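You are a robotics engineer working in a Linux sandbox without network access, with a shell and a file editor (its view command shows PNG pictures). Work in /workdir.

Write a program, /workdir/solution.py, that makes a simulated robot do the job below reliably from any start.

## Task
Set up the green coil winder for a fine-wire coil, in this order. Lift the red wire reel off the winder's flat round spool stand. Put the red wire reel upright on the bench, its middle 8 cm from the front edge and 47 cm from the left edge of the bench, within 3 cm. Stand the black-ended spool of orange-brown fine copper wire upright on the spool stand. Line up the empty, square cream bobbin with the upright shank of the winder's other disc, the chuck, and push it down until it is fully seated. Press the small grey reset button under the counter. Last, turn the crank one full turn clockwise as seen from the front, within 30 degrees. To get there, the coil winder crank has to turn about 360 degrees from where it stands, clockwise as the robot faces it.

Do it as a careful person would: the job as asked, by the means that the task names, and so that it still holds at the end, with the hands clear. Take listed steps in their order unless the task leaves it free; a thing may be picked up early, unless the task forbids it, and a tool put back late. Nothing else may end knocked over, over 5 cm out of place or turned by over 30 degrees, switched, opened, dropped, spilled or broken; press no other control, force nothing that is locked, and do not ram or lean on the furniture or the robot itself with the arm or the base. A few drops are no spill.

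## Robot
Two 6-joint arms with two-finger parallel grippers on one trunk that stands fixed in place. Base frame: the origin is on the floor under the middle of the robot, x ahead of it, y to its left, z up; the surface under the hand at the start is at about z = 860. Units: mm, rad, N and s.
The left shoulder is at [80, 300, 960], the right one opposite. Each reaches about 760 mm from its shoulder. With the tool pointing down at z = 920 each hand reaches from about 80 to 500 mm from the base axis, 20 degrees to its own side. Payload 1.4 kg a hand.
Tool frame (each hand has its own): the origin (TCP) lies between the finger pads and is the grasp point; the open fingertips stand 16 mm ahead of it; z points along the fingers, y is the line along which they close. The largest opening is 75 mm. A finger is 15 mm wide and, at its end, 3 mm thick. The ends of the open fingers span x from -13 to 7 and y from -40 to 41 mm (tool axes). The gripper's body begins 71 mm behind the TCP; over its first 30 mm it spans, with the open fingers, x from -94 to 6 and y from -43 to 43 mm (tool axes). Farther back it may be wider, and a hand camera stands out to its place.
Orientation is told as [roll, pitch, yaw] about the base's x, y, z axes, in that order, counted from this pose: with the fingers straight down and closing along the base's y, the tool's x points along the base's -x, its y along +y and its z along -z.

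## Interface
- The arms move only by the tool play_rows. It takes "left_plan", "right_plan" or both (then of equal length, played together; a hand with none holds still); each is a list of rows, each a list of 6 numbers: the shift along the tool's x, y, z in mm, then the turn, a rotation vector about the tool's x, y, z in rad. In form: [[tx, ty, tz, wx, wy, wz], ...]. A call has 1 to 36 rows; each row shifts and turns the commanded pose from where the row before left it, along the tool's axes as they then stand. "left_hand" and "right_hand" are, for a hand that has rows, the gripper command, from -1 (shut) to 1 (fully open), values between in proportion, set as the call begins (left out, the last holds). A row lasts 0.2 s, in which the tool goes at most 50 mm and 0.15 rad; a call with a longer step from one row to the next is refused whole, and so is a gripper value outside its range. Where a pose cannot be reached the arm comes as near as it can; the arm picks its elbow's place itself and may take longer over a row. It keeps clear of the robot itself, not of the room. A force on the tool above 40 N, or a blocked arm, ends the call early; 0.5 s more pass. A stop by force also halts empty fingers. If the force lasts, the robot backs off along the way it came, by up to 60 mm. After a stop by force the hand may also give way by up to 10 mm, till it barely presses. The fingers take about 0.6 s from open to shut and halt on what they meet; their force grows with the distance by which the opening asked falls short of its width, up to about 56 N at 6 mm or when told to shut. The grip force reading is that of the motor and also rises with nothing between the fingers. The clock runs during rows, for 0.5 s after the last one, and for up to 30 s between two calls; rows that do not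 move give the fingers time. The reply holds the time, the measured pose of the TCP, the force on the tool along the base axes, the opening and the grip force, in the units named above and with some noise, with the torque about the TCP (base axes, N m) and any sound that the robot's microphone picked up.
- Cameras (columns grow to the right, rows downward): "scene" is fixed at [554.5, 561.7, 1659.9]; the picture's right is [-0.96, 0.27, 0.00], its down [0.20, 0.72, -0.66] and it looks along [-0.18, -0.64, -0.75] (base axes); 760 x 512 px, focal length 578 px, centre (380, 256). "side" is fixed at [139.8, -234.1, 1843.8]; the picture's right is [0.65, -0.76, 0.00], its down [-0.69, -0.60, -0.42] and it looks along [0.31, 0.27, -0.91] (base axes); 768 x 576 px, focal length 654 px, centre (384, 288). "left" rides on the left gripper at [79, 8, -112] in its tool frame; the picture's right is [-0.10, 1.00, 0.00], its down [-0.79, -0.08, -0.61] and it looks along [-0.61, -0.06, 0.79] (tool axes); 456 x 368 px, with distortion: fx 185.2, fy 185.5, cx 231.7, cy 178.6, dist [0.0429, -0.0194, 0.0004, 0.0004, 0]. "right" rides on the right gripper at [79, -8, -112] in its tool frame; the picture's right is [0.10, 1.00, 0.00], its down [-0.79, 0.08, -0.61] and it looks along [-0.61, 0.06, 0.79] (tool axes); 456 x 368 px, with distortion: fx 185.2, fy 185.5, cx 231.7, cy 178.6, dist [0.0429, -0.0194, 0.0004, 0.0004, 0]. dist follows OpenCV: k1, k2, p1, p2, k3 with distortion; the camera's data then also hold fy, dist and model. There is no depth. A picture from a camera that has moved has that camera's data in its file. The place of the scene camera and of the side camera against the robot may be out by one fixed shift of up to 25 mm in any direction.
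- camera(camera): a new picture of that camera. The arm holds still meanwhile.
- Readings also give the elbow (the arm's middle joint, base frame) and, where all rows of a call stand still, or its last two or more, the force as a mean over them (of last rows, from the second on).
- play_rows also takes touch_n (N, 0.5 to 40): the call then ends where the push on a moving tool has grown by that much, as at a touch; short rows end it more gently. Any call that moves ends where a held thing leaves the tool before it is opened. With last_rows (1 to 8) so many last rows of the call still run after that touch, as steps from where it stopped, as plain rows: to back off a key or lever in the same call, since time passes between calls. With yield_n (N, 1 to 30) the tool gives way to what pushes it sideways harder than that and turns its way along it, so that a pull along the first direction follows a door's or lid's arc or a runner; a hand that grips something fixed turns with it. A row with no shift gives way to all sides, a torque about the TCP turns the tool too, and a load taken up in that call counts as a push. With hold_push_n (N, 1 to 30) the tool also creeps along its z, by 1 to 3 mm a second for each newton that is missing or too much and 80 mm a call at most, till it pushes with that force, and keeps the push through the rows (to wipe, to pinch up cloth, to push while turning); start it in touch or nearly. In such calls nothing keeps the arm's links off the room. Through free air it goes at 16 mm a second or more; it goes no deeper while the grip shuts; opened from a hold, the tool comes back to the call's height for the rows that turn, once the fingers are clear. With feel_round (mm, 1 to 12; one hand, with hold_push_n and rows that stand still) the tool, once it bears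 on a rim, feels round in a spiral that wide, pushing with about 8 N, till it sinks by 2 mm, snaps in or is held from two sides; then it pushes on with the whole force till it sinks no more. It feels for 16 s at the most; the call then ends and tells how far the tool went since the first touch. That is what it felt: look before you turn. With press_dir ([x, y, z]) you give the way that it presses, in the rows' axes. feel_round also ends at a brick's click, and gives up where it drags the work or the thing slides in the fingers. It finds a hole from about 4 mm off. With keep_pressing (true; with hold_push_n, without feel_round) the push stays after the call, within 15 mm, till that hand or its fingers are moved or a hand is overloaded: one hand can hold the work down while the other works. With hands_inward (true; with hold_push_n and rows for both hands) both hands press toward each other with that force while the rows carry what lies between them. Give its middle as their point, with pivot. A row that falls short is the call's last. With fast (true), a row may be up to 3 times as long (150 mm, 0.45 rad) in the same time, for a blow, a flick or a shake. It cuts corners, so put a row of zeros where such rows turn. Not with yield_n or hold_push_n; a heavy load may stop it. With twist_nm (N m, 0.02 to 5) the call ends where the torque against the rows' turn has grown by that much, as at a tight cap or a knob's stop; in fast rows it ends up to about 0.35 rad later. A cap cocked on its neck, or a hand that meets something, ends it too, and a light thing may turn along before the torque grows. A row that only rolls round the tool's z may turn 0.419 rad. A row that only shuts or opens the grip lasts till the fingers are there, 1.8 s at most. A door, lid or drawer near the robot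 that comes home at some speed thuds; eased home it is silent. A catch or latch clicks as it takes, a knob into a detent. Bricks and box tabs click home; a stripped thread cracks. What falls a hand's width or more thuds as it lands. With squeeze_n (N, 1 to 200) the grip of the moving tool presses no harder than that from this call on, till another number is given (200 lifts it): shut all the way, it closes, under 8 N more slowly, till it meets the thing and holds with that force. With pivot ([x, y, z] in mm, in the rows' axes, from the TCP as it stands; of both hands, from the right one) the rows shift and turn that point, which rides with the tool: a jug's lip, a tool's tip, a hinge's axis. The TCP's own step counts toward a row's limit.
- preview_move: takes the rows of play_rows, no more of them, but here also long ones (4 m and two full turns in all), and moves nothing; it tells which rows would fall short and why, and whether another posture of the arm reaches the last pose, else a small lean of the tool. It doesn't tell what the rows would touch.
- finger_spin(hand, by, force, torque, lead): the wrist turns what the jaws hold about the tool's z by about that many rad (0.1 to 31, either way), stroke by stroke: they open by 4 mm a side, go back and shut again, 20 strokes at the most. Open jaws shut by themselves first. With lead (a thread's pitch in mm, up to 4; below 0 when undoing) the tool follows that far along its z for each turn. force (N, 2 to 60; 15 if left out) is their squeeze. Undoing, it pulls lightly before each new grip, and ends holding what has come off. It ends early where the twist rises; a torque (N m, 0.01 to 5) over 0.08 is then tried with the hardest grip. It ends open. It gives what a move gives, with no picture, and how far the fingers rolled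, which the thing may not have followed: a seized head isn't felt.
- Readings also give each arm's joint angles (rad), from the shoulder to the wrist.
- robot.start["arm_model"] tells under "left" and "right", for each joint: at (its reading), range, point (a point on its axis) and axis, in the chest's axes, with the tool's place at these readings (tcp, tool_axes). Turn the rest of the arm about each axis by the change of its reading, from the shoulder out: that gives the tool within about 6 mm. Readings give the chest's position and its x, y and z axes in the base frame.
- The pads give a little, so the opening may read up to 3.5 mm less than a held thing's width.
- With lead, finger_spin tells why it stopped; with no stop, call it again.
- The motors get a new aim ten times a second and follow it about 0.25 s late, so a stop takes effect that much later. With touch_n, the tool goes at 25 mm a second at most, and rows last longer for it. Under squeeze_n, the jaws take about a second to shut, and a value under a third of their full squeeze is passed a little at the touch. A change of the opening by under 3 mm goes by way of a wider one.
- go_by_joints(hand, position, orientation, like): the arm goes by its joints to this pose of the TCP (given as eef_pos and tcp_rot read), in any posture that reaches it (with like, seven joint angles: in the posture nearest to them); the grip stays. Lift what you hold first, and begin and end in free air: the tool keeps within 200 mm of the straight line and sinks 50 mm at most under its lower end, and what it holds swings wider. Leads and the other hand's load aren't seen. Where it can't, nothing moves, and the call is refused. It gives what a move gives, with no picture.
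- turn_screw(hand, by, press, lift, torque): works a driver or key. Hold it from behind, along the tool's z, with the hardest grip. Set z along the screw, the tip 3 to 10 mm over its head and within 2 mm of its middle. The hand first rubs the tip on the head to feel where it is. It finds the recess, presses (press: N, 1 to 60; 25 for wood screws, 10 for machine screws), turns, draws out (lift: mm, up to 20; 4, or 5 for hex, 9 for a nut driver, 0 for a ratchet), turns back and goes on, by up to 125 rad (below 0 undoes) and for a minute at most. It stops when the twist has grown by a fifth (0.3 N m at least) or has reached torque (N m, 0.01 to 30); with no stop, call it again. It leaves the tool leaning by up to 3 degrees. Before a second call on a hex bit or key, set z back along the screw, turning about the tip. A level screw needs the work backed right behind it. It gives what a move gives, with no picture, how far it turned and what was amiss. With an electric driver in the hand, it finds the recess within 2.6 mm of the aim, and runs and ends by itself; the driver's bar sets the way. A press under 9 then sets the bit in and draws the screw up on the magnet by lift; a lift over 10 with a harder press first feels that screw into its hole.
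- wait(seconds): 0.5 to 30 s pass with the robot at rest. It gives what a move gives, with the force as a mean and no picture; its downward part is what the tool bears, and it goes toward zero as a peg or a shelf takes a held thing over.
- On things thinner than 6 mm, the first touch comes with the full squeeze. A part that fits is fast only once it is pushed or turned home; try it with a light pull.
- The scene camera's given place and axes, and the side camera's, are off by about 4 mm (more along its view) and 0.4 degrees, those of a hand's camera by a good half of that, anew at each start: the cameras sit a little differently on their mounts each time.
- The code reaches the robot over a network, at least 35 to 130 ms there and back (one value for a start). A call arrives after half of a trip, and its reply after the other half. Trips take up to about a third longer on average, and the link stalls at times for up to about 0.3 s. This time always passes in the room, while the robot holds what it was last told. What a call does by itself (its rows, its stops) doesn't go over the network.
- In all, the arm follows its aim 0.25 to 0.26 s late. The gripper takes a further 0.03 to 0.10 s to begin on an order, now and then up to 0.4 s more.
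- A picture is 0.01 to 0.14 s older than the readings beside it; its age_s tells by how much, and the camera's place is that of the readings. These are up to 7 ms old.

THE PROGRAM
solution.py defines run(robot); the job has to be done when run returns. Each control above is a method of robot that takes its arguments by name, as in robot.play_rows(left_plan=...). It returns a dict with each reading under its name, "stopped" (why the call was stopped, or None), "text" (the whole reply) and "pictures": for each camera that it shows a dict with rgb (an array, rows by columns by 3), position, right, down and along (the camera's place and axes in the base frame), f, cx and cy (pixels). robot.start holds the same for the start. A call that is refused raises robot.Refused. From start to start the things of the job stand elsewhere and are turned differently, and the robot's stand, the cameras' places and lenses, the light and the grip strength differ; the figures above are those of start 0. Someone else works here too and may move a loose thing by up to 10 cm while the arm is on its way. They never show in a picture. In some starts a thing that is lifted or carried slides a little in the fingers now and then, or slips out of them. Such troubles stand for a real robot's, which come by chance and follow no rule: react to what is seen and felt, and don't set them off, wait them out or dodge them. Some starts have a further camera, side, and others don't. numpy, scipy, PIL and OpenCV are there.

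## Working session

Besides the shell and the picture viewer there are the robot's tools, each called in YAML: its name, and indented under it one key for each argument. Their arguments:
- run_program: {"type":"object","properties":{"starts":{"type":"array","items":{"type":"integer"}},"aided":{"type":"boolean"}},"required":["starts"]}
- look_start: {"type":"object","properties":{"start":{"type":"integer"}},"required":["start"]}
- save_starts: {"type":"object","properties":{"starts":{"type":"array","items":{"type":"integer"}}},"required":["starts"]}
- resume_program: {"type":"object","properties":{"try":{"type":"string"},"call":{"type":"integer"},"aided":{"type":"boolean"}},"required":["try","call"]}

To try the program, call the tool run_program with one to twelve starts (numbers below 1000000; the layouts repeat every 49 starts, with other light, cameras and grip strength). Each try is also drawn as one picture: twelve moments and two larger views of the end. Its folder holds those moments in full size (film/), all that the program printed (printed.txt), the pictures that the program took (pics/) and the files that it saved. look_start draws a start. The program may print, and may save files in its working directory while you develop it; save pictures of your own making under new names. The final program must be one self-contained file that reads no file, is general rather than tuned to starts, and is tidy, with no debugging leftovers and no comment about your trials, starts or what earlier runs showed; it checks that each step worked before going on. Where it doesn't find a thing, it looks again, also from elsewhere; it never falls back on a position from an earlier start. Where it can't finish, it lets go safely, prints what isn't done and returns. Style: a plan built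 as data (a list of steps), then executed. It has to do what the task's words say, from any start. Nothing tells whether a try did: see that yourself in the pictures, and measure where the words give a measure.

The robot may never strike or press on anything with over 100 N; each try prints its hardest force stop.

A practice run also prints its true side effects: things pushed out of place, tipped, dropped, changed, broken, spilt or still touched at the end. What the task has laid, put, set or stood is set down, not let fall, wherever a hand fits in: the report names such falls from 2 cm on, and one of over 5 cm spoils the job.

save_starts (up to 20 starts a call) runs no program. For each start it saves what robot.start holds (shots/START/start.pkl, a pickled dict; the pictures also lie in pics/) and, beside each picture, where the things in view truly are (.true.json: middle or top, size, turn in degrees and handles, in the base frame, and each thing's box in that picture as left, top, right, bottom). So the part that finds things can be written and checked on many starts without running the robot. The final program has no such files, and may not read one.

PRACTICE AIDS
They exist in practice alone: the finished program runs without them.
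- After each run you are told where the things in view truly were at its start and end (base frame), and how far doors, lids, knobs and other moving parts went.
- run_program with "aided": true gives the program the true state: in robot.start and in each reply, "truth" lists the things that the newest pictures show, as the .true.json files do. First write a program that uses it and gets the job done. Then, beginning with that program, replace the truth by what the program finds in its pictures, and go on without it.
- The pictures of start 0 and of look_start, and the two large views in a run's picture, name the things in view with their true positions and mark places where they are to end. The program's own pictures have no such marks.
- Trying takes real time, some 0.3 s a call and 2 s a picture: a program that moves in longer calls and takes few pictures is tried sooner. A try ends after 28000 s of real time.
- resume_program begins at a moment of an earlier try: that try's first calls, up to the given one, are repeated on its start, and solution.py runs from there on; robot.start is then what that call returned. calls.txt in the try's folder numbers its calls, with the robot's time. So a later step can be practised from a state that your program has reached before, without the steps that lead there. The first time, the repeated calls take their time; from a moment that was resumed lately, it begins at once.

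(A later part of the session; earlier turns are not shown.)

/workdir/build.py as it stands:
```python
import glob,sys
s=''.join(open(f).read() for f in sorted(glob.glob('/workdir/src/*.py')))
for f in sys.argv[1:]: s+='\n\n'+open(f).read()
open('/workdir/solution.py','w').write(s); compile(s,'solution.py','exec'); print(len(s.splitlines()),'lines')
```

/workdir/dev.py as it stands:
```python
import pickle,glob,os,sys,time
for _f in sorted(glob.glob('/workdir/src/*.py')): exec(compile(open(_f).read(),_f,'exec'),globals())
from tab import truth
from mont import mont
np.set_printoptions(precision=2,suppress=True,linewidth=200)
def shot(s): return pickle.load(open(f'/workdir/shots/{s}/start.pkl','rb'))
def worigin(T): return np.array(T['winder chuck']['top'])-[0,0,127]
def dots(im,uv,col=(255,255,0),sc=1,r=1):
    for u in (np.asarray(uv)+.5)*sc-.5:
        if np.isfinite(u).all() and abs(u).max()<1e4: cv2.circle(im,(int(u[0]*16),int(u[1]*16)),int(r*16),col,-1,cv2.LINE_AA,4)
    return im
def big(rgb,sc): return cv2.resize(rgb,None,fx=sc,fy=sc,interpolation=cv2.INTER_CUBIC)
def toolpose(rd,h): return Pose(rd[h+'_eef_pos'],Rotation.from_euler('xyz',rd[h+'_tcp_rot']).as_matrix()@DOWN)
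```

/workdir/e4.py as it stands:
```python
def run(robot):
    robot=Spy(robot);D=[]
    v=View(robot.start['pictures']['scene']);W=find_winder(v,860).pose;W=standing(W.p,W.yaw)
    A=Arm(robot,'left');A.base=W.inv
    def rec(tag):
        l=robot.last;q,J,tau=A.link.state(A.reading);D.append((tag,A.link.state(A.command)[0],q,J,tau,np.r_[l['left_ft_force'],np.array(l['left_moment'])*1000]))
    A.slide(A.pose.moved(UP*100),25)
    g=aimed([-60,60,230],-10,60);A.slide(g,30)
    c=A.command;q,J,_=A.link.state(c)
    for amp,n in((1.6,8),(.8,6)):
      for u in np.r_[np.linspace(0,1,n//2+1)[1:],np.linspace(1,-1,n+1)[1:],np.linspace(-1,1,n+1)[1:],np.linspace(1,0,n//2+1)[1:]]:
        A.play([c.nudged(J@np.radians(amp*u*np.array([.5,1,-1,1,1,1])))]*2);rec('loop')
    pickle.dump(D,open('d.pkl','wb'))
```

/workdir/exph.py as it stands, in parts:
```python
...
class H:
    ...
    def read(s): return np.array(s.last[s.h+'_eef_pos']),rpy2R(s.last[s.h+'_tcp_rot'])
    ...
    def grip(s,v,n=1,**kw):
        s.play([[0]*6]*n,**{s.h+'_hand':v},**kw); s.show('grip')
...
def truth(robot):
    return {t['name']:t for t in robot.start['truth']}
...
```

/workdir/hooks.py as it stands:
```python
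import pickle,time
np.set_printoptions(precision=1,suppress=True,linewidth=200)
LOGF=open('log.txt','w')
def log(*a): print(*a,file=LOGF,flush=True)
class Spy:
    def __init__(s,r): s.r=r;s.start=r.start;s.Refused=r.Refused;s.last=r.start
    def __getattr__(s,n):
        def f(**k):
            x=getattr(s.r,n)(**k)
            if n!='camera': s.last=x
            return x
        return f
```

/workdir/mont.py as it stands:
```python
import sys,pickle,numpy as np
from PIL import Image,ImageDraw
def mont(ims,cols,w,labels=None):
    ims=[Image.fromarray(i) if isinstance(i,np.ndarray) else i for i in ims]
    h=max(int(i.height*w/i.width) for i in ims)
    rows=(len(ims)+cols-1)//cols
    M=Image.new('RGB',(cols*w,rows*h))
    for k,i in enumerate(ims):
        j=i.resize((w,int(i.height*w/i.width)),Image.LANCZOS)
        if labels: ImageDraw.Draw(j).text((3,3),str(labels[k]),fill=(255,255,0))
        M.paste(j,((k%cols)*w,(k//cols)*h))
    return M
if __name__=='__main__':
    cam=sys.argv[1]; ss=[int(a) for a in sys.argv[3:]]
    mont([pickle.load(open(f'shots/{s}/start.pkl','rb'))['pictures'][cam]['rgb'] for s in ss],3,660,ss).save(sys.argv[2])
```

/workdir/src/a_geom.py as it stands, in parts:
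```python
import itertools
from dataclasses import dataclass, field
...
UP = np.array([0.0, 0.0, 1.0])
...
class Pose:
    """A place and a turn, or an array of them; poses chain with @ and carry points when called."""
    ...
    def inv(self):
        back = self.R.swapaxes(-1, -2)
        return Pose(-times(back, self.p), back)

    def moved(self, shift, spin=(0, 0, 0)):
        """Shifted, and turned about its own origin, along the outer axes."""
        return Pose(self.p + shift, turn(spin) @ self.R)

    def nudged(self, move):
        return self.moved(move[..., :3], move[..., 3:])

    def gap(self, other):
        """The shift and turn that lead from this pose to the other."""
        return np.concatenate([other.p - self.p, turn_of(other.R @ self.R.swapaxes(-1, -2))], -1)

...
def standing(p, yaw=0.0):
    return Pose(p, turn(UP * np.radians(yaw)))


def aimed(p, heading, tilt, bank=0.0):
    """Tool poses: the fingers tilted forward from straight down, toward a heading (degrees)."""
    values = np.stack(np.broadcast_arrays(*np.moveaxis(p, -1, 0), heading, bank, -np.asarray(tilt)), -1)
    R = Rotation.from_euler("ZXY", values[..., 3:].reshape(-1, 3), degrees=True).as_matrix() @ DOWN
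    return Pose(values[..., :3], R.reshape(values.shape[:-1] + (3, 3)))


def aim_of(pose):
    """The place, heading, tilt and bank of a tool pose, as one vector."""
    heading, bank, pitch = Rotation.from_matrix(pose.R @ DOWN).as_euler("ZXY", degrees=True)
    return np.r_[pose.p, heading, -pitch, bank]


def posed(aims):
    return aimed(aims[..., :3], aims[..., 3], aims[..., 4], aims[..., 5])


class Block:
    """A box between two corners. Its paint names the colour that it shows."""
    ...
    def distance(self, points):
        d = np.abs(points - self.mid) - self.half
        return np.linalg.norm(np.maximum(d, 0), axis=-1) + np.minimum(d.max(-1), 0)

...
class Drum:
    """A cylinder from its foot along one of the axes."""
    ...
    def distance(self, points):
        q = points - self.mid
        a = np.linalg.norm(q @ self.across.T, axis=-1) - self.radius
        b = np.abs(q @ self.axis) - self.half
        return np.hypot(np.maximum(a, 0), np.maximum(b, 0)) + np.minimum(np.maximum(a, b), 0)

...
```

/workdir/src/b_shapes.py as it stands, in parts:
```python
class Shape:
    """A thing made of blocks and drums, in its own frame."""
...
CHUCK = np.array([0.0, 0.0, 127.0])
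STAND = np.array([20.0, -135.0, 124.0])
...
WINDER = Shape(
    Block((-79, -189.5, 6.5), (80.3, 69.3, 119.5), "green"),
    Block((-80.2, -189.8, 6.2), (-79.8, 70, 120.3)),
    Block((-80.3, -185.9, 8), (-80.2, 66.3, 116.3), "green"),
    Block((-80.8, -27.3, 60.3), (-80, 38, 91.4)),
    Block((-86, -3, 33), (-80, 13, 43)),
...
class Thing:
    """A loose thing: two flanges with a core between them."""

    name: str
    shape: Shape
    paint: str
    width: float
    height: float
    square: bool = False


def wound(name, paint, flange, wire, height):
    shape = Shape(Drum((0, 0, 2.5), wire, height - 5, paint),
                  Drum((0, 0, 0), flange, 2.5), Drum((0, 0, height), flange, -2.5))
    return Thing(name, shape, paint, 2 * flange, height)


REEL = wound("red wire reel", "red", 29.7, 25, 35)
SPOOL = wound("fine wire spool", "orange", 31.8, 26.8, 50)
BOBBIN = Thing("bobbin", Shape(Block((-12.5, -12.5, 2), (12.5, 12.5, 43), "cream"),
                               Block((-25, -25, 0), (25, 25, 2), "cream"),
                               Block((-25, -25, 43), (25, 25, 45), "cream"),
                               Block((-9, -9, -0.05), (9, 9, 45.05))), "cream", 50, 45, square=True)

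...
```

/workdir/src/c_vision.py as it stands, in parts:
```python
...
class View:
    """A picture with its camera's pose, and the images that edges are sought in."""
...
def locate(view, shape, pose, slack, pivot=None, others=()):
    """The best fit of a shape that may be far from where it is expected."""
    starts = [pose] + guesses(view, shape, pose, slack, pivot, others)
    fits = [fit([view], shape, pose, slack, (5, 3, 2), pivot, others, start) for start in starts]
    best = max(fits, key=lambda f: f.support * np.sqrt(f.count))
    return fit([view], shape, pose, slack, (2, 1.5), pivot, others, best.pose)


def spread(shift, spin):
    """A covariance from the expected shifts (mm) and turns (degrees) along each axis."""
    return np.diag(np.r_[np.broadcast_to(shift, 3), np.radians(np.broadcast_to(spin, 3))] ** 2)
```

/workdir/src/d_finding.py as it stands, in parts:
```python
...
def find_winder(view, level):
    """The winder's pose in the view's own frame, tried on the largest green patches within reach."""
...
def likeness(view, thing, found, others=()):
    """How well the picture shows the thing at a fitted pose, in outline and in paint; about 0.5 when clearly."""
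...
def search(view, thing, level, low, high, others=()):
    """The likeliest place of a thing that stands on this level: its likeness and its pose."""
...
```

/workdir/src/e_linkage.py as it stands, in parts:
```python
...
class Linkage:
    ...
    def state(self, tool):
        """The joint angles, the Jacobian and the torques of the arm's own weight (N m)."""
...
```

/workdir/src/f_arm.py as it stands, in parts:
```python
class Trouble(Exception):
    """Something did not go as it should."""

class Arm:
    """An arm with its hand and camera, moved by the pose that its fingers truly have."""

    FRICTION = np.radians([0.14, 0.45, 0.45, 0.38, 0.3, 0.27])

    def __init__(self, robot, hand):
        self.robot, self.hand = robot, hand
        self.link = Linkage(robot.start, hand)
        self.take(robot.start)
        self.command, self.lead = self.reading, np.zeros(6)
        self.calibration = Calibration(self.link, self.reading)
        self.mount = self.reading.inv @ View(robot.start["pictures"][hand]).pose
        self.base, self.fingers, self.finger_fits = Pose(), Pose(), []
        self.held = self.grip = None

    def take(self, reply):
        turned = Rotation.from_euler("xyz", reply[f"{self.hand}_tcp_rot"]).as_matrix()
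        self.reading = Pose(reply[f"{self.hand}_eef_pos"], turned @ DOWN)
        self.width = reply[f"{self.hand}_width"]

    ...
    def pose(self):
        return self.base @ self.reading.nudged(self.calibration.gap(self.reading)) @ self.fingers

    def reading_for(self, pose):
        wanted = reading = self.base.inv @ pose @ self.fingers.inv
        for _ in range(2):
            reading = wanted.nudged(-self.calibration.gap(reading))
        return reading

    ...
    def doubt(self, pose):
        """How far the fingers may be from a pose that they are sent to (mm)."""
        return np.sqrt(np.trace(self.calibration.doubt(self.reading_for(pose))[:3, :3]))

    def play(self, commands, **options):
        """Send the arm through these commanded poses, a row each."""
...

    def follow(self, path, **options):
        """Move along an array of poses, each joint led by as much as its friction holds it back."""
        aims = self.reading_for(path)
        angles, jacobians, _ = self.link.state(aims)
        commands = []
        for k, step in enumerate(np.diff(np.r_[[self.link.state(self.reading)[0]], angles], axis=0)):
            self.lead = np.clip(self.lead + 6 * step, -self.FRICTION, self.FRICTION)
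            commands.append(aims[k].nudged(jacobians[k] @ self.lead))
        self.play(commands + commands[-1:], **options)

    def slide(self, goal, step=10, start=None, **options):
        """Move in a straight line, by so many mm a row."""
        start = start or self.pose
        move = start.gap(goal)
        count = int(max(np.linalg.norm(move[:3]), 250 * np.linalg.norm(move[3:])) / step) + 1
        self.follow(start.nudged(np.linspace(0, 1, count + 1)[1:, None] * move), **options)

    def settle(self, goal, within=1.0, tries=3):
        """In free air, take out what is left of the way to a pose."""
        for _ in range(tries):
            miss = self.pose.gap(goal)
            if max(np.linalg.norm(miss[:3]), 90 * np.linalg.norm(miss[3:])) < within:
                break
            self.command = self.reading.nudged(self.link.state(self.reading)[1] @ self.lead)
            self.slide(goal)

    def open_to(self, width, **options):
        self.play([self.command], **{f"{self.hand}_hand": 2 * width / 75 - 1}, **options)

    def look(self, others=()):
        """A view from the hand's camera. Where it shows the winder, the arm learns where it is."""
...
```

```bash
cd /workdir; python - <<'E'
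p='src/f_arm.py';s=open(p).read()
s=s.replace('''    FRICTION = np.radians([0.14, 0.45, 0.45, 0.38, 0.3, 0.27])
''','''    FRICTION = np.radians([0.15, 0.5, 0.45, 0.35, 0.22, 0.25])
    STIFFNESS = np.array([80, 80, 80, 40, 10, 10]) * 1000.0
''')
s=s.replace("self.command, self.lead = self.reading, np.zeros(6)\n        self.calib","self.command, self.lead, self.push = self.reading, np.zeros(6), np.zeros(3)\n        self.calib")
s=s.replace("self.command, self.lead = self.reading, np.zeros(6)\n                raise","self.command, self.lead, self.push = self.reading, np.zeros(6), np.zeros(3)\n                raise")
a=s.index('    def follow');b=s.index('    def slide')
s=s[:a]+'''    def command_for(self, reading, jacobian):
        """The joints are soft: the command must lead by their friction and by the push that is wanted."""
        return reading.nudged(jacobian @ (self.lead + self.push @ jacobian[:3] / self.STIFFNESS))

    def follow(self, path, push=None, **options):
        """Move along an array of poses, while the hand's push (N) changes to the one given."""
        aims = self.reading_for(path)
        angles, jacobians, _ = self.link.state(aims)
        steps = np.diff(np.r_[[self.link.state(self.reading)[0]], angles], axis=0)
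        pushes = np.linspace(self.push, self.push if push is None else push, len(steps) + 1)[1:]
        commands = []
        for aim, jacobian, step, self.push in zip(aims, jacobians, steps, pushes):
            self.lead = np.clip(self.lead + 4 * step, -self.FRICTION, self.FRICTION)
            commands.append(self.command_for(aim, jacobian))
        self.play(commands + commands[-1:], **options)

'''+s[b:]
s=s.replace('''        count = int(max(np.linalg.norm(move[:3]), 250 * np.linalg.norm(move[3:])) / step) + 1
        self.follow(start.nudged(np.linspace(0, 1, count + 1)[1:, None] * move), **options)''','''        change = 0 if push is None else np.linalg.norm(push - self.push)
        count = int(max(length(move) / step, change / 2)) + 1
        self.follow(start.nudged(np.linspace(0, 1, count + 1)[1:, None] * move), push, **options)''').replace("def slide(self, goal, step=10, start=None, **options):","def slide(self, goal, step=10, start=None, push=None, **options):")
s=s.replace("within=1.0","within=1.5").replace("self.command = self.reading.nudged(self.link.state(self.reading)[1] @ self.lead)","self.command = self.command_for(self.reading, self.link.state(self.reading)[1])")
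s=s.replace('''class Arm:''','''def length(move):
    """The size of a shift and turn, as far as it moves the hand's parts."""
    return np.maximum(np.linalg.norm(move[..., :3], axis=-1), 250 * np.linalg.norm(move[..., 3:], axis=-1))


class Arm:''')
s=s.replace("        self.held = self.grip = None\n","        self.held = self.grip = None\n")
open(p,'w').write(s)
E
cat > src/g_room.py <<'E'


# ---------------------------------------------------------------- keeping clear

HOUSING = Shape(
    Block((-81, -190, 0), (81, 70, 121)), Block((-55, -215, 0), (55, 95, 12)),
    Drum((0, 0, 120), 42, 14), Drum((0, 0, 127), 8, 30), Drum((20, -135, 120), 48, 4), Drum((71, -70, 120), 3, 30),
    *[Drum((20 + a * 33.3, -135 + b * 33.3, 124), 2.1, 16) for a in (-1, 1) for b in (-1, 1)])
CRANK = Shape(Block((-103, -129, 16), (-80, -111, 84)), Drum((-102, -120, 25), 9.2, -50, axis=0))
OTHER_HAND = Shape(Block((-140, -62, -280), (100, 62, 16)))


def hand_balls(width):
    """Balls (x, y, z, radius) that cover the gripper and its camera, in the tool's frame."""
    balls = [(x, y, -86, 20) for x in (-76, -44, -12) for y in (-40, 0, 40)]
    balls += [(-44, 0, z, 36) for z in (-125, -165, -205, -245)] + [(-102, 0, -172, 38)]
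    balls += [(x, 0, -124, 9) for x in (10, 35, 60)] + [(86, y, -124, 21) for y in (-8, 8)]
    for z, top, thick, count in ((13, -8, 5, 2), (5, -15, 5, 3), (-4, -21, 6, 4), (-14, -27, 8, 4),
                                 (-26, -36, 13, 3), (-40, -42, 19, 3), (-56, -42, 24, 2)):
        for x in np.linspace(7 - thick / 2, top + thick / 2, count):
            balls += [(x, side * (width + thick) / 2, z, thick / 2) for side in (-1, 1)]
    return np.array(balls, float)


def thing_balls(thing, pose):
    angles = np.arange(12) * np.pi / 6 + np.pi / 4
    rim = np.c_[np.cos(angles), np.sin(angles)]
    rim *= (thing.width / 2 - 3) / (np.abs(rim).max(1, keepdims=True) if thing.square else 1)
    points = [(x, y, z) for x, y in np.r_[rim, [(0, 0)]] for z in (3, thing.height - 3)]
    return np.c_[pose(points), np.full(len(points), 3)]


class Room:
    """What stands where, in the winder's frame."""

    def __init__(self, arms):
        self.arms, self.places = arms, {}
        self.front = self.left = None

    def seen(self, *but):
        """The shapes that may hide one another in a picture."""
        places = {**self.places, **{arm.held: arm.pose @ arm.grip for arm in self.arms if arm.held}}
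        return [(thing.shape, place) for thing, place in places.items() if thing not in but]

    def solids(self, arm, but=()):
        front = -300 if self.front is None else self.front
        bench = Shape(Block((front, -900, -900), (900, 900, 0)), Block((-900, -900, -900), (900, 900, -45)),
                      Block((front, -900, 0), (900, -350, 65)), Block((260, -900, 0), (900, 900, 90)))
        solids = [(shape, Pose()) for shape in (bench, HOUSING, CRANK) if shape not in but]
        solids += [(thing.shape, place) for thing, place in self.places.items() if thing not in but]
        return solids + [(OTHER_HAND, other.pose) for other in self.arms if other is not arm and other not in but]

    def clearance(self, balls, poses, solids):
        centres = poses(balls[:, :3])
        flat = centres.reshape(-1, 3)
        gaps = np.min([shape.distance(place.inv(flat)) for shape, place in solids], axis=0)
        return (gaps.reshape(centres.shape[:-1]) - balls[:, 3]).min(-1)

    def strain(self, arm, poses, width, but=()):
        """How awkward the poses are: 0 with room to spare, infinite where the arm can't go."""
        room, clear = arm.room(poses), self.clearance(hand_balls(width), poses, self.solids(arm, (*but, *self.arms)))
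        cost = (np.maximum(30 - room, 0) / 12) ** 2 + (np.maximum(14 - clear, 0) / 6) ** 2
        return np.where((room > 5) & (clear > 2.5), cost, np.inf)

    def route(self, arm, goal):
        """A smooth path to a pose that stays in reach and clear of all things, a pose for each row."""
        balls, solids = hand_balls(max(arm.width, 40)), self.solids(arm)
        if arm.held:
            balls = np.r_[balls, thing_balls(arm.held, arm.grip)]
        first, last = aim_of(arm.pose), aim_of(goal)

        def curves(bends, count):
            t = np.linspace(0, 1, count)[:, None]
            basis = np.hstack([4 * t * (1 - t) ** 3, 6 * t ** 2 * (1 - t) ** 2, 4 * t ** 3 * (1 - t)])
            return posed(first + t * (last - first) + basis @ bends)

        def judge(bends, count=24):
            paths = curves(bends, count)
            room, clear = arm.room(paths), self.clearance(balls, paths, solids)
            short = np.maximum(25 - clear, 0) ** 2 + 0.5 * np.maximum(20 - room, 0) ** 2
            short += 30 * np.maximum(8 - clear, 0) ** 2 + 30 * np.maximum(4 - room, 0) ** 2
            steps = length(paths[:, :-1].gap(paths[:, 1:]))
            cost = (steps * (1 + 0.02 * (short[:, 1:] + short[:, :-1]))).sum(1)
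            return cost, clear.min(1) > min(6, clear[0, 0] - 1, clear[0, -1] - 1), room.min(1) > min(0, room[0, 0] - 1)

        dice, scale = np.random.default_rng(0), np.array([60, 60, 60, 15, 3 if arm.held else 15, 0])
        bends = np.array([np.outer([1, 1, 1], [x, 0, z, 0, 0, 0]) for x in (0, -80, -160) for z in range(0, 250, 40)])
        for size in (1, 1, 0.7, 0.7, 0.5, 0.3, 0.2, 0.1):
            best = bends[np.argsort(judge(bends)[0])[:4]]
            bends = np.r_[best, (best + size * scale * dice.normal(size=(9, 4, 3, 6))).reshape(-1, 3, 6)]
        _, clear, reached = judge(best[:1], 60)
        if not (clear[0] and reached[0]):
            raise Trouble(f"the {arm.hand} hand has no clear way")
        path = curves(best[0], 400)
        gone = np.r_[0, np.cumsum(length(path[:-1].gap(path[1:])))]
        t = np.linspace(0, 1, int(gone[-1] / 22) + 3)[1:]
        return path[np.minimum(np.searchsorted(gone, gone[-1] * (t + t * t * (3 - 2 * t)) / 2), 399)]


@dataclass(eq=False)
class Spot:
    """A place for a thing to stand, and how far above it the thing comes and goes."""

    pose: Pose
    rise: float = 28.0


@dataclass
class Leg:
    """One way to carry a thing: the arm, the fingers' tilt, and the heading at either end."""

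    cost: float
    arm: Arm = None
    tilt: float = 0.0
    take: float = 0.0
    leave: float = 0.0
    goal: Spot = None


TILTS = np.arange(25.0, 91.0, 5.0)


def grasp_at(thing, place, heading, tilt):
    return aimed(place(UP * (thing.height - thing.depth)), heading, tilt)


def standoff(grasp, share=1.0):
    return grasp.moved(share * (15 * UP - 60 * grasp.R[..., 2]))


def choose_leg(room, thing, goal):
    """The first leg of the easiest way to the goal: straight there, or by a rest on the bench."""

    @functools.cache
    def ways(arm, spot):
        """For each tilt, the least strain of a grasp at the spot, and its heading."""
        headings = (spot.pose.yaw + 45) % 90 + np.array([-135, -45, 45]) if thing.square else np.arange(-90, 91, 7.5)
        grasps = grasp_at(thing, spot.pose, headings, TILTS[:, None])
        cost = (room.strain(arm, grasps, 75, [thing]) + room.strain(arm, standoff(grasps), 75, [thing]) / 2
                + room.strain(arm, standoff(grasps, 0.4), 75, [thing]) / 2
                + room.strain(arm, grasps.moved(UP * spot.rise), thing.width, [thing]))
        facing = np.degrees(np.arctan2(*(spot.pose.p - arm.base(arm.link.foot))[1::-1]))
        cost = cost + ((headings - facing / 2) / 45) ** 2
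        return cost.min(1), headings[cost.argmin(1)]

    def leg(source, target):
        legs = []
        for arm in room.arms:
            (there, take), (back, leave) = ways(arm, source), ways(arm, target)
            cost = there + back + ((TILTS - 50) / 25) ** 2
            k = cost.argmin()
            legs.append(Leg(cost[k], arm, TILTS[k], take[k], leave[k], target))
        return min(legs, key=lambda way: way.cost)

    source = Spot(room.places[thing])
    best = leg(source, goal)
    total, solids = best.cost, room.solids(None, [thing, *room.arms])[1:]
    for x, y, yaw in itertools.product((50, 80), np.arange(-300, room.left - 45, 30), (0, 22, 45, 68)):
        rest = Spot(standing((room.front + x, y, 0), yaw))
        if total > 8 and (thing.square or yaw == 0) and \
                room.clearance(thing_balls(thing, Pose()), rest.pose, solids) > 15:
            first = leg(source, rest)
            if first.cost + leg(rest, goal).cost + 8 < total:
                best, total = first, first.cost + leg(rest, goal).cost + 8
    if not np.isfinite(total):
        raise Trouble(f"no hand can carry the {thing.name} to its place")
    return best
E
sed -i 's/^import itertools/import functools\nimport itertools/' src/a_geom.py
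python - <<'E'
p='/workdir/src/b_shapes.py';s=open(p).read()
s=s.replace('''    """A loose thing: two flanges with a core between them."""''','''    """A loose thing: two flanges with a core between them, gripped at some depth under its top."""''')
s=s.replace("    height: float\n    square","    height: float\n    depth: float\n    square")
s=s.replace("def wound(name, paint, flange, wire, height):","def wound(name, paint, flange, wire, height, depth):").replace("2 * flange, height)","2 * flange, height, depth)")
s=s.replace("29.7, 25, 35)","29.7, 25, 35, 9)").replace("31.8, 26.8, 50)","31.8, 26.8, 50, 13)").replace('"cream", 50, 45, square','"cream", 50, 45, 6, square')
open(p,'w').write(s)
E
cat > t12.py <<'E'
from dev import *
N={'insulated wire reel':REEL,'fine copper wire spool':SPOOL,'coil bobbin':BOBBIN}
class R: pass
def world(s):
    r=R();r.start=shot(s);T=truth(s);O=worigin(T);arms=[Arm(r,h) for h in('left','right')]
    for a in arms: a.base=Pose(-O)
    room=Room(arms);room.front,room.left=-210,220
    for n,th in N.items():
        t=T[n];room.places[th]=standing(np.array(t['centre'])*[1,1,0]+[0,0,t['foot_top_z'][0]]-O,t['yaw'])
    return room,O
if __name__=='__main__':
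  for s in range(int(sys.argv[1]),49,2):
    room,O=world(s);line=f'{s:2d} {O[:2].astype(int)}';t0=time.time()
    for th,goal in((REEL,Spot(Pose((-130,-250,0)))),(SPOOL,Spot(Pose(STAND))),(BOBBIN,Spot(Pose(CHUCK),38))):
        line+=' |'
        for k in range(3):
            try: l=choose_leg(room,th,goal)
            except Trouble as e: line+=' FAIL';room.places[th]=goal.pose;break
            line+=f' {l.arm.hand[0]}{l.tilt:.0f}/{l.take:.0f}/{l.leave:.0f}:{l.cost:.0f}';room.places[th]=l.goal.pose
            if l.goal is goal: break
            line+=f' @{l.goal.pose.p[:2].astype(int)}'
    print(line,f'{time.time()-t0:.0f}s',flush=True)
E
export OMP_NUM_THREADS=1 OPENBLAS_NUM_THREADS=1; python t12.py 0 > o0.txt & python t12.py 1 > o1.txt; wait; sort -n o0.txt o1.txt
```

```text
 0 [590  30] | r55/45/8:1 | r55/22/8:0 | l60/-5/0:2 3s
 1 [590  80] | r55/15/8:0 | r55/22/15:0 | l60/-3/0:7 3s
 2 [590  80] | r60/-8/8:1 | r55/22/15:0 | l55/-18/0:0 2s
 3 [740 430] | l70/-30/-8:4 | l75/8/0:3 | FAIL 5s
 4 [590  80] | r55/15/8:0 | r55/22/15:0 | l55/1/0:0 2s
 5 [590 130] | r60/8/15:0 | r60/22/15:0 | l50/-22/0:0 2s
 6 [590  80] | r55/8/8:0 | r55/22/15:0 | l55/-2/0:0 2s
 7 [590  80] | r55/0/8:0 | r55/22/15:0 | l55/32/0:1 2s
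 8 [590 130] | r65/52/15:2 | r60/30/15:0 | l50/9/0:0 2s
 9 [590  80] | r60/15/8:0 | r55/22/15:0 | FAIL 6s
10 [590 180] | r60/15/15:0 | l60/-8/-15:0 | l45/37/0:1 2s
11 [590 -20] | r50/0/0:1 | r50/22/8:0 | r60/40/0:3 2s
12 [590  30] | r55/8/8:0 | r55/22/8:0 | l60/6/0:2 2s
13 [590  80] | r55/8/8:0 | r55/22/15:0 | l55/-8/0:1 2s
14 [590  80] | l60/-45/-22:1 | l70/-15/-15:1 | l55/-20/0:0 2s
15 [590 -20] | r55/0/0:0 | r50/22/8:0 | l55/-20/-22:0 @[-160  -30] l70/-22/0:1 7s
16 [590  80] | r60/45/8:1 | r55/22/15:0 | l55/-40/0:1 2s
17 [590  80] | r60/15/8:0 | r55/30/15:0 | l55/-61/0:2 2s
18 [590 -20] | r50/0/0:1 | r50/22/8:0 | l50/-3/-22:0 @[-160  -30] l70/-22/0:1 6s
19 [540  30] | l60/-38/-30:0 | r50/30/8:0 | l55/29/0:1 2s
20 [590  80] | r55/8/8:0 | r60/30/15:0 | l55/-53/0:1 2s
21 [590 -20] | r55/0/0:0 | r50/22/8:0 | l50/-20/-22:0 @[-160  -30] l70/-22/0:1 6s
22 [590  80] | l65/-15/-22:1 | r55/8/15:0 | l55/-44/0:1 3s
23 [590  80] | r60/15/8:0 | r55/8/15:0 | FAIL 6s
24 [540  30] | r60/0/8:1 | r50/8/8:0 | l55/-3/0:0 2s
25 [590 130] | r60/15/15:0 | l65/0/-15:0 | l50/-7/0:0 2s
26 [590 -20] | r55/8/0:0 | r50/22/8:0 | l50/10/-22:0 @[-160  -30] l70/-22/0:1 6s
27 [590  30] | r60/52/8:2 | r55/22/8:0 | l60/-46/0:3 2s
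28 [590  80] | r55/15/8:0 | l50/0/-15:0 @[-160    0] r55/22/15:0 | FAIL 15s
29 [590  80] | r60/0/8:1 | r65/30/15:0 | l60/-7/0:3 2s
30 [590 130] | l60/-15/-22:0 | l60/0/-22:2 | FAIL 7s
31 [590  80] | r65/-8/8:1 | r60/8/15:0 | l55/-2/0:0 2s
32 [590  80] | r55/8/8:0 | l70/0/-15:1 | FAIL 7s
33 [590  30] | r60/0/8:0 | r55/30/8:0 | l60/9/0:2 2s
34 [590  80] | r55/15/8:0 | r55/22/15:0 | l55/-30/0:0 2s
35 [590  80] | r55/15/8:0 | r55/22/15:0 | l55/-50/0:1 3s
36 [590 -20] | r55/52/0:1 | r50/15/8:0 | FAIL 6s
37 [590  80] | r55/15/8:0 | r55/30/15:0 | l55/1/0:0 2s
38 [590  80] | l60/-45/-22:1 | r55/30/15:0 | l55/-54/0:1 2s
39 [590 -20] | r55/-8/0:1 | r50/22/8:0 | r60/12/0:7 2s
40 [590 -20] | r55/8/0:0 | r50/22/8:0 | l50/-43/-22:1 @[-160  -30] l70/-22/0:1 6s
41 [590 130] | r65/8/15:1 | r60/30/15:0 | l50/-12/0:0 2s
42 [590  80] | r55/8/8:0 | l70/-8/-15:1 | l55/-10/0:0 2s
43 [590  80] | r55/0/8:0 | r55/22/15:0 | l55/-34/0:1 2s
44 [590 -20] | r50/45/0:1 | r50/22/8:0 | l50/-12/-22:0 @[-160  -30] l70/-22/0:1 6s
45 [590  80] | r60/38/8:1 | r55/22/15:0 | l55/-27/0:0 2s
46 [590  30] | r60/52/8:1 | r55/22/8:0 | l60/-37/0:3 2s
47 [590  80] | r55/15/8:0 | r65/30/15:0 | FAIL 7s
48 [590  80] | r55/0/8:0 | r55/38/15:0 | l55/-3/0:0 2s
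```

```bash
cd /workdir
python - <<'E'
from t12 import *
for s in (3,9,23,28,30,32,36,47,1,39):
    room,O=world(s);P=room.places[BOBBIN];room.places={BOBBIN:P};print(s,O,P.p,round(P.yaw))
    for arm in room.arms:
      for h in (P.yaw+45)%90+np.array([-135,-45,45]):
        T=np.arange(5,91,10.);g=grasp_at(BOBBIN,P,h,T)
        r=arm.room(g);c=room.clearance(hand_balls(75),g,room.solids(arm,[BOBBIN,*room.arms]));c2=room.clearance(hand_balls(60),g,room.solids(arm,[BOBBIN,*room.arms]))
        if (r>0).any(): print('   ',arm.hand[0],round(h),'room',r.round().astype(int),'clear',c.round().astype(int),c2.round().astype(int))
room,O=world(3)
for h in(0,-90,90):
    g=grasp_at(BOBBIN,Pose(CHUCK),h,np.arange(45,101,5.));print(h,room.arms[0].room(g).round(),room.arms[0].room(g.moved(UP*38)).round())
E
```

```text
3 [740. 430. 860.] [-58. 130.   0.] 2
    l 2 room [-184 -145 -106  -66  -27   10   42   68   84] clear [ -1  -2  -2  -2  -2  -2  -8 -31 -42] [  1   0  -1   4   2   6  -8 -31 -42]
9 [590.  80. 860.] [-87. 105.   0.] 88
    l -92 room [ 26  33  39  42  43  41  32   7 -67] clear [-12  -2   8  12  12  13  -8 -33 -57] [-12  -2   8  12  12  13  -8 -33 -57]
    l -2 room [ 21  59  97 130 124 101  82  67  23] clear [-27 -22 -15  -8  -8  -8  -8  -8 -13] [-20 -19 -14  -8  -3  -1   0  -2 -13]
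    l 88 room [  26   16    3  -15  -46  -68  -87 -111 -139] clear [ 12  -5 -18 -25 -33 -43 -51 -51 -57] [ 12  -5 -18 -25 -33 -43 -51 -51 -57]
    r -2 room [-161 -134 -107  -80  -53  -26    1   25   43] clear [-27 -22 -15  -8  -8  -8  -8  -8 -13] [-20 -19 -14  -8  -3  -1   0  -2 -13]
    r 88 room [-163 -132 -100  -68  -36   -4   25   49   65] clear [ 12  -5 -18 -25 -33 -43 -51 -51 -57] [ 12  -5 -18 -25 -33 -43 -51 -51 -57]
23 [590.  80. 860.] [154. 125.   0.] -128
    l -38 room [-198 -162 -126  -89  -53  -18   13   38   53] clear [ 23  23  23  23  24  19  -8 -33 -57] [ 23  23  23  23  24  19  -8 -33 -57]
28 [590.  80. 860.] [115. 121.   0.] 100
    l 10 room [-163 -124  -84  -44   -4   33   66   91   83] clear [ 22   7  -3 -15 -17 -19 -21 -33 -57] [ 22   7  -3 -15 -17 -19 -21 -33 -57]
30 [590. 130. 860.] [149. 185.   0.] 130
    l -50 room [-182 -156 -130 -104  -78  -52  -26   -1   17] clear [ 23  23  23  23  24  19  -8 -33 -57] [ 23  23  23  23  24  19  -8 -33 -57]
    l 40 room [-185 -153 -121  -87  -54  -23    7   31   47] clear [ 23  17   4  -3  -8  -9 -20 -33 -57] [ 23  17   4  -3  -8  -9 -20 -33 -57]
32 [590.  80. 860.] [ 85. 112.   0.] -171
    l 9 room [-136  -97  -57  -17   22   60   93  113   73] clear [ -4 -16 -19 -24 -26 -27 -29 -33 -57] [ -4 -16 -19 -24 -26 -27 -29 -33 -57]
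36 [590. -20. 860.] [134.  68.   0.] 54
    l -36 room [-219 -180 -139  -98  -58  -21   12   38   54] clear [ 12   1 -11 -22 -24 -23 -25 -33 -57] [ 13   1 -11 -22 -24 -18 -19 -33 -57]
    r 54 room [-256 -219 -181 -143 -105  -70  -39  -15    1] clear [ 13  -5 -27 -51 -62 -61 -42 -46 -60] [ 13  -5 -27 -51 -62 -61 -42 -46 -60]
47 [590.  80. 860.] [114. 129.   0.] 10
    l 10 room [-161 -122  -82  -41   -2   36   68   94   82] clear [ 23  14   1  -7  -9 -11 -20 -33 -57] [ 23  14   1  -7  -9 -11 -20 -33 -57]
1 [590.  80. 860.] [ 62. 133.   0.] 87
    l -3 room [-112  -72  -30   13   54   93  128   99   60] clear [  1   1   1   2   3   3  -8 -33 -57] [  3   4   4   5   6   6  -8 -33 -57]
39 [590. -20. 860.] [-30. 147.   0.] -168
    l -78 room [-36 -15   5  25  46  66  56  39  25] clear [-10   8  23  23  24  19  -8 -33 -57] [-10   8  23  23  24  19  -8 -33 -57]
    l 12 room [-43  -9  27  63  99 115 104  96  54] clear [ 16  15  13  10   7   5  -8 -33 -57] [ 19  16  13  10   7   5  -8 -33 -57]
    r 12 room [-166 -131  -93  -56  -19   16   47   73   89] clear [ 16  15  13  10   7   5  -8 -33 -57] [ 19  16  13  10   7   5  -8 -33 -57]
    r 102 room [-158 -138 -119 -100  -81  -61  -41  -17    8] clear [  3 -18 -27 -51 -76 -65 -56 -52 -63] [  3 -18 -27 -51 -76 -65 -56 -52 -63]
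0 [-83. -62. -42. -22.  -4.  14.  30.  44.  57.  67.  74.  79.] [-101.  -80.  -59.  -39.  -20.   -2.   15.   31.   44.   56.   65.   71.]
-90 [-254. -258. -263. -268. -273. -279. -283. -287. -288. -287. -283. -277.] [-269. -273. -277. -281. -285. -290. -293. -296. -296. -293. -288. -280.]
90 [-201. -198. -195. -192. -190. -189. -189. -192. -205. -227. -187. -169.] [-217. -214. -210. -207. -204. -202. -202. -204. -216. -233. -190. -171.]
```

```bash
cd /workdir; python - <<'E'
p='src/g_room.py';s=open(p).read()
a=s.index('def hand_balls');b=s.index('def thing_balls')
s=s[:a]+'''def hand_balls(width):
    """Balls (x, y, z, radius) that cover the gripper and its camera, in the tool's frame."""
    body = [(x, y, -86, 20) for x in (-76, -44, -12) for y in (-26, 0, 26)]
    body += [(-44, 0, z, 36) for z in (-125, -165, -205, -245)] + [(-102, 0, -172, 38)]
    body += [(x, 0, -124, 9) for x in (10, 35, 60)] + [(86, y, -124, 21) for y in (-8, 8)]
    slices = ((13, -8, 5, 2), (5, -15, 5, 3), (-4, -21, 6, 4), (-14, -27, 8, 4),
              (-26, -36, 13, 3), (-40, -42, 19, 3), (-58, -42, 24, 2))
    fingers = [(x, side * thick / 2, z, thick / 2) for z, top, thick, count in slices for side in (-1, 1)
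               for x in np.linspace(7 - thick / 2, top + thick / 2, count)]
    sides = np.r_[np.zeros(len(body)), np.sign(np.array(fingers)[:, 1])]
    return np.r_[body, fingers] + np.multiply.outer(width, np.outer(sides, [0, 0.5, 0, 0]))


'''+s[b:]
s=s.replace("centres = poses(balls[:, :3])","centres = poses(balls[..., :3])").replace("- balls[:, 3]).min(-1)","- balls[..., 3]).min(-1)")
a=s.index('@dataclass\nclass Leg')
s=s[:a]+'''@dataclass
class Hold:
    """How a thing sits in the fingers: their tilt, and how far short of and above the usual grip they are."""

    tilt: float
    short: float
    high: float

    def at(self, thing, place, heading):
        grasp = aimed(place(UP * (thing.height - thing.depth)), heading, self.tilt)
        ahead = np.cross(grasp.R[..., 1], UP)
        return grasp.moved(np.multiply.outer(self.high, UP) - np.asarray(self.short)[..., None] * ahead)


@dataclass
class Leg:
    """One way to carry a thing: the arm, its hold, and the hand's heading at either end."""

    cost: float
    arm: Arm
    hold: Hold
    take: float
    leave: float
    goal: Spot


def standoff(grasp, share=1.0):
    return grasp.moved(share * (15 * UP - 60 * grasp.R[..., 2]))


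def opening(thing, place, heading):
    """How wide the fingers must be to pass the thing."""
    skew = np.radians(np.asarray(heading) - place.yaw)
    across = thing.width * (np.abs(np.cos(skew)) + np.abs(np.sin(skew)) if thing.square else 1 + 0 * skew)
    return np.minimum(across + 15, 75)


def choose_leg(room, thing, goal):
    """The first leg of the easiest way to the goal: straight there, or by a rest on the bench."""
    offsets = [(0, 0), (0, 7), (13, 7)] if thing.square else [(0, 0), (0, 5)]
    table = np.array([(tilt, *offset) for tilt in np.arange(30.0, 91, 5) for offset in offsets])
    holds = Hold(*table.T[..., None])
    liking = ((table[:, 0] - 50) / 25) ** 2 + table[:, 1] / 4 + table[:, 2] / 4
    source = Spot(room.places[thing])

    @functools.cache
    def ways(arm, spot):
        """For each hold, the least strain of a grasp at the spot, and its heading."""
        headings, skews = np.arange(-90, 91, 7.5), 0
        if thing.square:
            faces = (spot.pose.yaw + 45) % 90 + np.array([[-135], [-45], [45]])
            skews = np.arange(-32, 33, 8) if spot is source else np.zeros(1)
            headings, skews = (faces + skews).ravel(), np.tile(skews, 3)
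        grasps, width = holds.at(thing, spot.pose, headings), opening(thing, spot.pose, headings)
        cost = sum(room.strain(arm, standoff(grasps, share), width, [thing]) for share in (0, 0.4, 1)) / 2
        cost += room.strain(arm, grasps.moved(UP * spot.rise), thing.width, [thing])
        facing = np.degrees(np.arctan2(*(spot.pose.p - arm.base(arm.link.foot))[1::-1]))
        cost += ((headings - facing / 2) / 45) ** 2 + (skews / 13) ** 2
        return cost.min(1), headings[cost.argmin(1)]

    def leg(start, end):
        legs = []
        for arm in room.arms:
            (there, take), (back, leave) = ways(arm, start), ways(arm, end)
            k = np.argmin(there + back + liking)
            legs.append(Leg(there[k] + back[k] + liking[k], arm, Hold(*table[k]), take[k], leave[k], end))
        return min(legs, key=lambda way: way.cost)

    best = leg(source, goal)
    total, solids = best.cost, room.solids(None, [thing, *room.arms])[1:]
    for y, yaw in itertools.product(np.arange(-300, room.left - 45, 30), (0, -20, 20) if thing.square else (0,)):
        rest = Spot(standing((room.front + 55, y, 0), yaw))
        if total > 8 and room.clearance(thing_balls(thing, Pose()), rest.pose, solids) > 15:
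            first = leg(source, rest)
            if first.cost + leg(rest, goal).cost + 8 < total:
                best, total = first, first.cost + leg(rest, goal).cost + 8
    if not np.isfinite(total):
        raise Trouble(f"no hand can carry the {thing.name} to its place")
    return best
'''
open(p,'w').write(s)
p='t12.py';s=open(p).read()
s=s.replace("{l.tilt:.0f}/{l.take:.0f}/{l.leave:.0f}:{l.cost:.0f}'","{l.hold.tilt:.0f}/{l.take:.0f}/{l.leave:.0f}:{l.cost:.0f}'+(f' s{l.hold.short:.0f}h{l.hold.high:.0f}k{(l.take-room.places[th].yaw+45)%90-45:.0f}' if th.square else '')")
s=s.replace("        line+=' |'\n","        line+=' |'\n        if th is not BOBBIN: room.places[th]=goal.pose;continue\n")
open(p,'w').write(s)
E
export OMP_NUM_THREADS=1 OPENBLAS_NUM_THREADS=1; python t12.py 0 > o0.txt & python t12.py 1 > o1.txt; wait; sort -n o0.txt o1.txt | grep -v ':[0-3] s0h0k-\?0 .s'
```

```text
 1 [590  80] | | | l55/-11/0:1 s0h0k-8 2s
 9 [590  80] | | | l55/-84/0:3 s0h0k8 2s
17 [590  80] | | | l55/-53/0:2 s0h0k8 2s
19 [540  30] | | | l55/21/0:1 s0h0k-8 2s
20 [590  80] | | | l55/-45/0:1 s0h0k8 2s
23 [590  80] | | | l60/-22/0:6 s0h0k16 2s
26 [590 -20] | | | r60/26/0:7 s0h0k16 2s
28 [590  80] | | | l60/-22/0:8 s0h0k-32 2s
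30 [590 130] | | | l60/16/0:5 s0h0k-24 2s
32 [590  80] | | | l60/-57/0:7 s0h0k24 2s
36 [590 -20] | | | FAIL 7s
43 [590  80] | | | l55/-26/0:1 s0h0k8 1s
44 [590 -20] | | | r60/-4/0:2 s0h0k8 2s
47 [590  80] | | | l55/-14/0:5 s0h0k-24 1s
```

```bash
cd /workdir
cat > src/h_hands.py <<'E'


# ---------------------------------------------------------------- looking and handling

class Cell:
    """The robot at the bench: what it knows of the things, and how it handles them."""

    SURE = 0.5

    def __init__(self, robot):
        self.robot = robot
        self.arms = [Arm(robot, hand) for hand in ("left", "right")]
        self.room = Room(self.arms)
        self.level = np.mean([arm.reading.p[2] for arm in self.arms]) - 25
        self.fixed = {}

    def home(self, arm):
        side = np.sign(arm.link.foot[1])
        return arm.base @ aimed(arm.link.foot + (210, 40 * side, 100), -30 * side, 45)

    def survey(self):
        """Raise the hands, find the winder, and from then on reckon all places from it."""
        for arm in self.arms:
            arm.slide(arm.pose.moved(UP * 100), 20)
            arm.slide(self.home(arm), 30)
        names = [name for name in ("scene", "side") if name in self.robot.start["pictures"]]
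        views = {name: self.picture(name) for name in names}
        fits = {name: find_winder(view, self.level) for name, view in views.items()}
        best = max(fits.values(), key=lambda f: f.support)
        if best.support < 0.45:
            raise Trouble("the coil winder is not to be seen")
        for arm in self.arms:
            arm.base = standing(best.pose.p, best.pose.yaw).inv
        for name, found in fits.items():
            if found.support > 0.45:
                self.fixed[name] = views[name].pose = found.pose.inv @ views[name].pose
        views = [views[name] for name in self.fixed] + [arm.look() for arm in self.arms]
        self.room.front, self.room.left = -210, 220
        for thing in (REEL, SPOOL, BOBBIN):
            self.find(thing, views)

    def picture(self, name):
        view = View(self.robot.camera(camera=name)["pictures"][name])
        view.pose = self.fixed.get(name, view.pose)
        return view

    def find(self, thing, views):
        others = [(WINDER, Pose()), *self.room.seen(thing)]
        areas = [(STAND[2], (-100, -210), (100, 90)), (0, (self.room.front - 20, -500), (420, self.room.left + 20))]
        score, place = max((search(view, thing, *area, others) for view in views for area in areas), key=lambda x: x[0])
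        if score < self.SURE:
            raise Trouble(f"the {thing.name} is not to be seen")
        self.room.places[thing] = place

    def track(self, view, thing, place, shift, spin):
        """The thing's pose near where it is expected, or None if it isn't there."""
        others = [(WINDER, Pose()), *self.room.seen(thing)]
        found = locate(view, thing.shape, place, spread(shift, (spin, spin, 2 * spin if thing.square else 0.1)),
                       place(UP * thing.height * 0.7), others)
        return found.pose if likeness(view, thing, found, others) > 0.35 else None

    def spot(self, arm, thing):
        """Look at a standing thing from the hand, and note where it is."""
        view = arm.look(self.room.seen())
        place = self.track(view, thing, self.room.places[thing], (6, 6, 3), 2.5)
        if place is None:
            raise Trouble(f"the {thing.name} is not where it was")
        self.room.places[thing] = place
        return place

    def check_hold(self, arm):
        """Look at the thing in the hand, and note how it sits."""
        view = arm.look(self.room.seen(arm.held))
        place = self.track(view, arm.held, arm.pose @ arm.grip, 4, 5)
        if place is None:
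            raise Trouble(f"the {arm.held.name} is not in the fingers as it was")
        arm.grip = arm.pose.inv @ place

    def travel(self, arm, goal, **options):
        """Go to a pose by a clear way; while the arm is unsure of itself, it looks on the way."""
        for other in self.arms:
            if other is not arm and np.linalg.norm(other.pose.p - self.home(other).p) > 40:
                other.follow(self.room.route(other, self.home(other)))
        path = self.room.route(arm, goal)
        if arm.doubt(goal) > 5 and len(path.p) > 8:
            arm.follow(path[:int(0.65 * len(path.p))], **options)
            arm.look(self.room.seen(arm.held))
            path = self.room.route(arm, goal)
        arm.follow(path, **options)

    def pick(self, thing, leg):
        arm, place = leg.arm, self.room.places[thing]
        arm.open_to(opening(thing, place, leg.take))
        self.travel(arm, standoff(leg.hold.at(thing, place, leg.take)))
        grasp = leg.hold.at(thing, self.spot(arm, thing), leg.take)
        arm.slide(standoff(grasp, 0.5))
        arm.settle(standoff(grasp, 0.5), 2)
        arm.slide(grasp, 8)
        place = self.spot(arm, thing)
        arm.settle(leg.hold.at(thing, place, leg.take), 2)
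        arm.open_to(0, squeeze_n=40)
        if abs(arm.width - thing.width) > 12:
            raise Trouble(f"the fingers missed the {thing.name}")
        if thing.square:
            place = standing(place.p, place.yaw + (leg.take - place.yaw + 45) % 90 - 45)
        arm.held, arm.grip = thing, arm.pose.inv @ place
        del self.room.places[thing]
        lifted = arm.pose.moved(UP * 32)
        arm.slide(lifted, 6)
        arm.settle(lifted, 4)
        self.check_hold(arm)

    def put(self, leg):
        arm, thing, goal = leg.arm, leg.arm.held, leg.goal
        yaw = (arm.pose @ arm.grip).yaw + leg.leave - aim_of(arm.pose)[3]
        if thing.square:
            yaw += (goal.pose.yaw - yaw + 45) % 90 - 45

        def above(rise):
            return standing(goal.pose.p + UP * rise, yaw) @ arm.grip.inv

        self.travel(arm, above(goal.rise + 4))
        for _ in range(3):
            self.check_hold(arm)
            if length(arm.pose.gap(above(goal.rise))) < 3:
                break
            arm.settle(above(goal.rise))
        arm.slide(above(8), 5)
        arm.slide(above(-6), 3, above(8))
        self.check_hold(arm)
        arm.slide(arm.pose)
        self.room.places[thing], arm.held = arm.pose @ arm.grip, None
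        arm.open_to(min(thing.width + 15, 75))
        arm.slide(standoff(arm.pose), 8)
        self.spot(arm, thing)

    def carry(self, thing, goal):
        for _ in range(3):
            leg = choose_leg(self.room, thing, goal)
            self.pick(thing, leg)
            self.put(leg)
            if leg.goal is goal:
                return
E
cat >> hooks.py <<'E'
NAMES={REEL:'insulated wire reel',SPOOL:'fine copper wire spool',BOBBIN:'coil bobbin'}
G={}
def fmt(P): return np.array2string(aim_of(P),precision=1)
def tfmt(P): return f'{P.p} yaw {P.yaw:.1f} lean {P.lean:.1f}'
def wrap(cls,name,before=None,after=None):
    f=getattr(cls,name) if cls else globals()[name]
    def g(*a,**k):
        if before: before(*a,**k)
        r=f(*a,**k)
        if after: after(r,*a,**k)
        return r
    if cls: setattr(cls,name,g)
    else: globals()[name]=g
def state(a):
    l=G['robot'].last;h=a.hand
    return f"t{l['time_s']} F{np.array(l[h+'_ft_force'])} w{a.width} g{l[h+'_grip_force']}"
def _fol(r,a,path,*x,**k):
    g=path[-1].gap(a.pose);log(f"  {a.hand[0]} go {len(path.p)} to {fmt(path[-1])} miss {g[:3]} {np.degrees(g[3:])} {state(a)}", G['robot'].last.get('sound','') )
    l=G['robot'].last;q,J,tau=a.link.state(a.reading);G.setdefault('K',[]).append((a.link.state(a.command)[0]-q,J.T@np.r_[l[a.hand+'_ft_force'],np.array(l[a.hand+'_moment'])*1000]/1000))
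wrap(Arm,'follow',after=_fol)
wrap(Arm,'open_to',after=lambda r,a,w,**k:log(f'  {a.hand[0]} open_to {w:.0f} {state(a)}'))
def _lb(a,*x): G['before']=a.pose;G['n']=G.get('n',0)
def _la(v,a,*x):
    g=G['before'].gap(a.pose);log(f"  {a.hand[0]} look#{G['robot'].pics} aligned {v.aligned} fix {g[:3]} {np.degrees(g[3:])} doubt {a.doubt(a.pose):.1f}")
wrap(Arm,'look',_lb,_la)
def true_of(thing):
    for t in G['robot'].truth or []:
        if t['name']==NAMES[thing]: return f"TRUE mid {np.array(t['centre'])-G['O']} yaw {t['yaw']} tilt {t.get('tilt')}"
    return ''
wrap(None,'likeness',after=lambda r,*a,**k:G.__setitem__('like',r))
wrap(Cell,'track',after=lambda r,c,v,th,pl,*a:log(f"    track {th.name} like {G['like']:.2f}",r and f"mid {r(UP*th.height/2)} yaw {r.yaw:.1f} lean {r.lean:.1f} moved {r.p-pl.p}",true_of(th)))
wrap(Cell,'find',after=lambda r,c,th,*a,**k:log('find',th.name,tfmt(c.room.places[th])))
wrap(None,'choose_leg',after=lambda l,room,th,goal:log(f'LEG {th.name} {l.arm.hand} {l.hold} take {l.take:.0f} leave {l.leave:.0f} cost {l.cost:.1f} to {l.goal.pose.p}'))
def begin(robot):
    robot=G['robot']=Spy(robot)
    for t in robot.start.get('truth',[]):
        if t['name']=='winder chuck': G['O']=np.array(t['top'])-[0,0,127]
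    return robot
E
python - <<'E'
p='/workdir/hooks.py';s=open(p).read()
s=s.replace("s.last=r.start\n","s.last=r.start;s.pics=0;s.truth=None\n").replace("            if n!='camera': s.last=x\n","            if n!='camera': s.last=x\n            else: s.pics+=1;s.truth=x.get('truth')\n")
open(p,'w').write(s)
E
cat > e5.py <<'E'
def run(robot):
    c=Cell(begin(robot))
    try:
        c.survey()
        c.carry(REEL,Spot(Pose((-130,-250,0))))
        c.carry(SPOOL,Spot(Pose(STAND)))
        c.carry(BOBBIN,Spot(Pose(CHUCK),38))
    except Trouble as e: log('TROUBLE',e);print(e)
    pickle.dump(G['K'],open('K.pkl','wb'))
E
python build.py hooks.py e5.py; python - <<'E'
from t12 import *
room,O=world(0)
for a in room.arms:
    side=np.sign(a.link.foot[1]);print(a.link.foot,a.room(a.base@aimed(a.link.foot+(210,40*side,100),-30*side,45)))
E
```

```text
1163 lines
[ 60.2 300.1 960. ] 34.48647658707063
[  60.2 -299.9  960. ] 34.54853149148186
```

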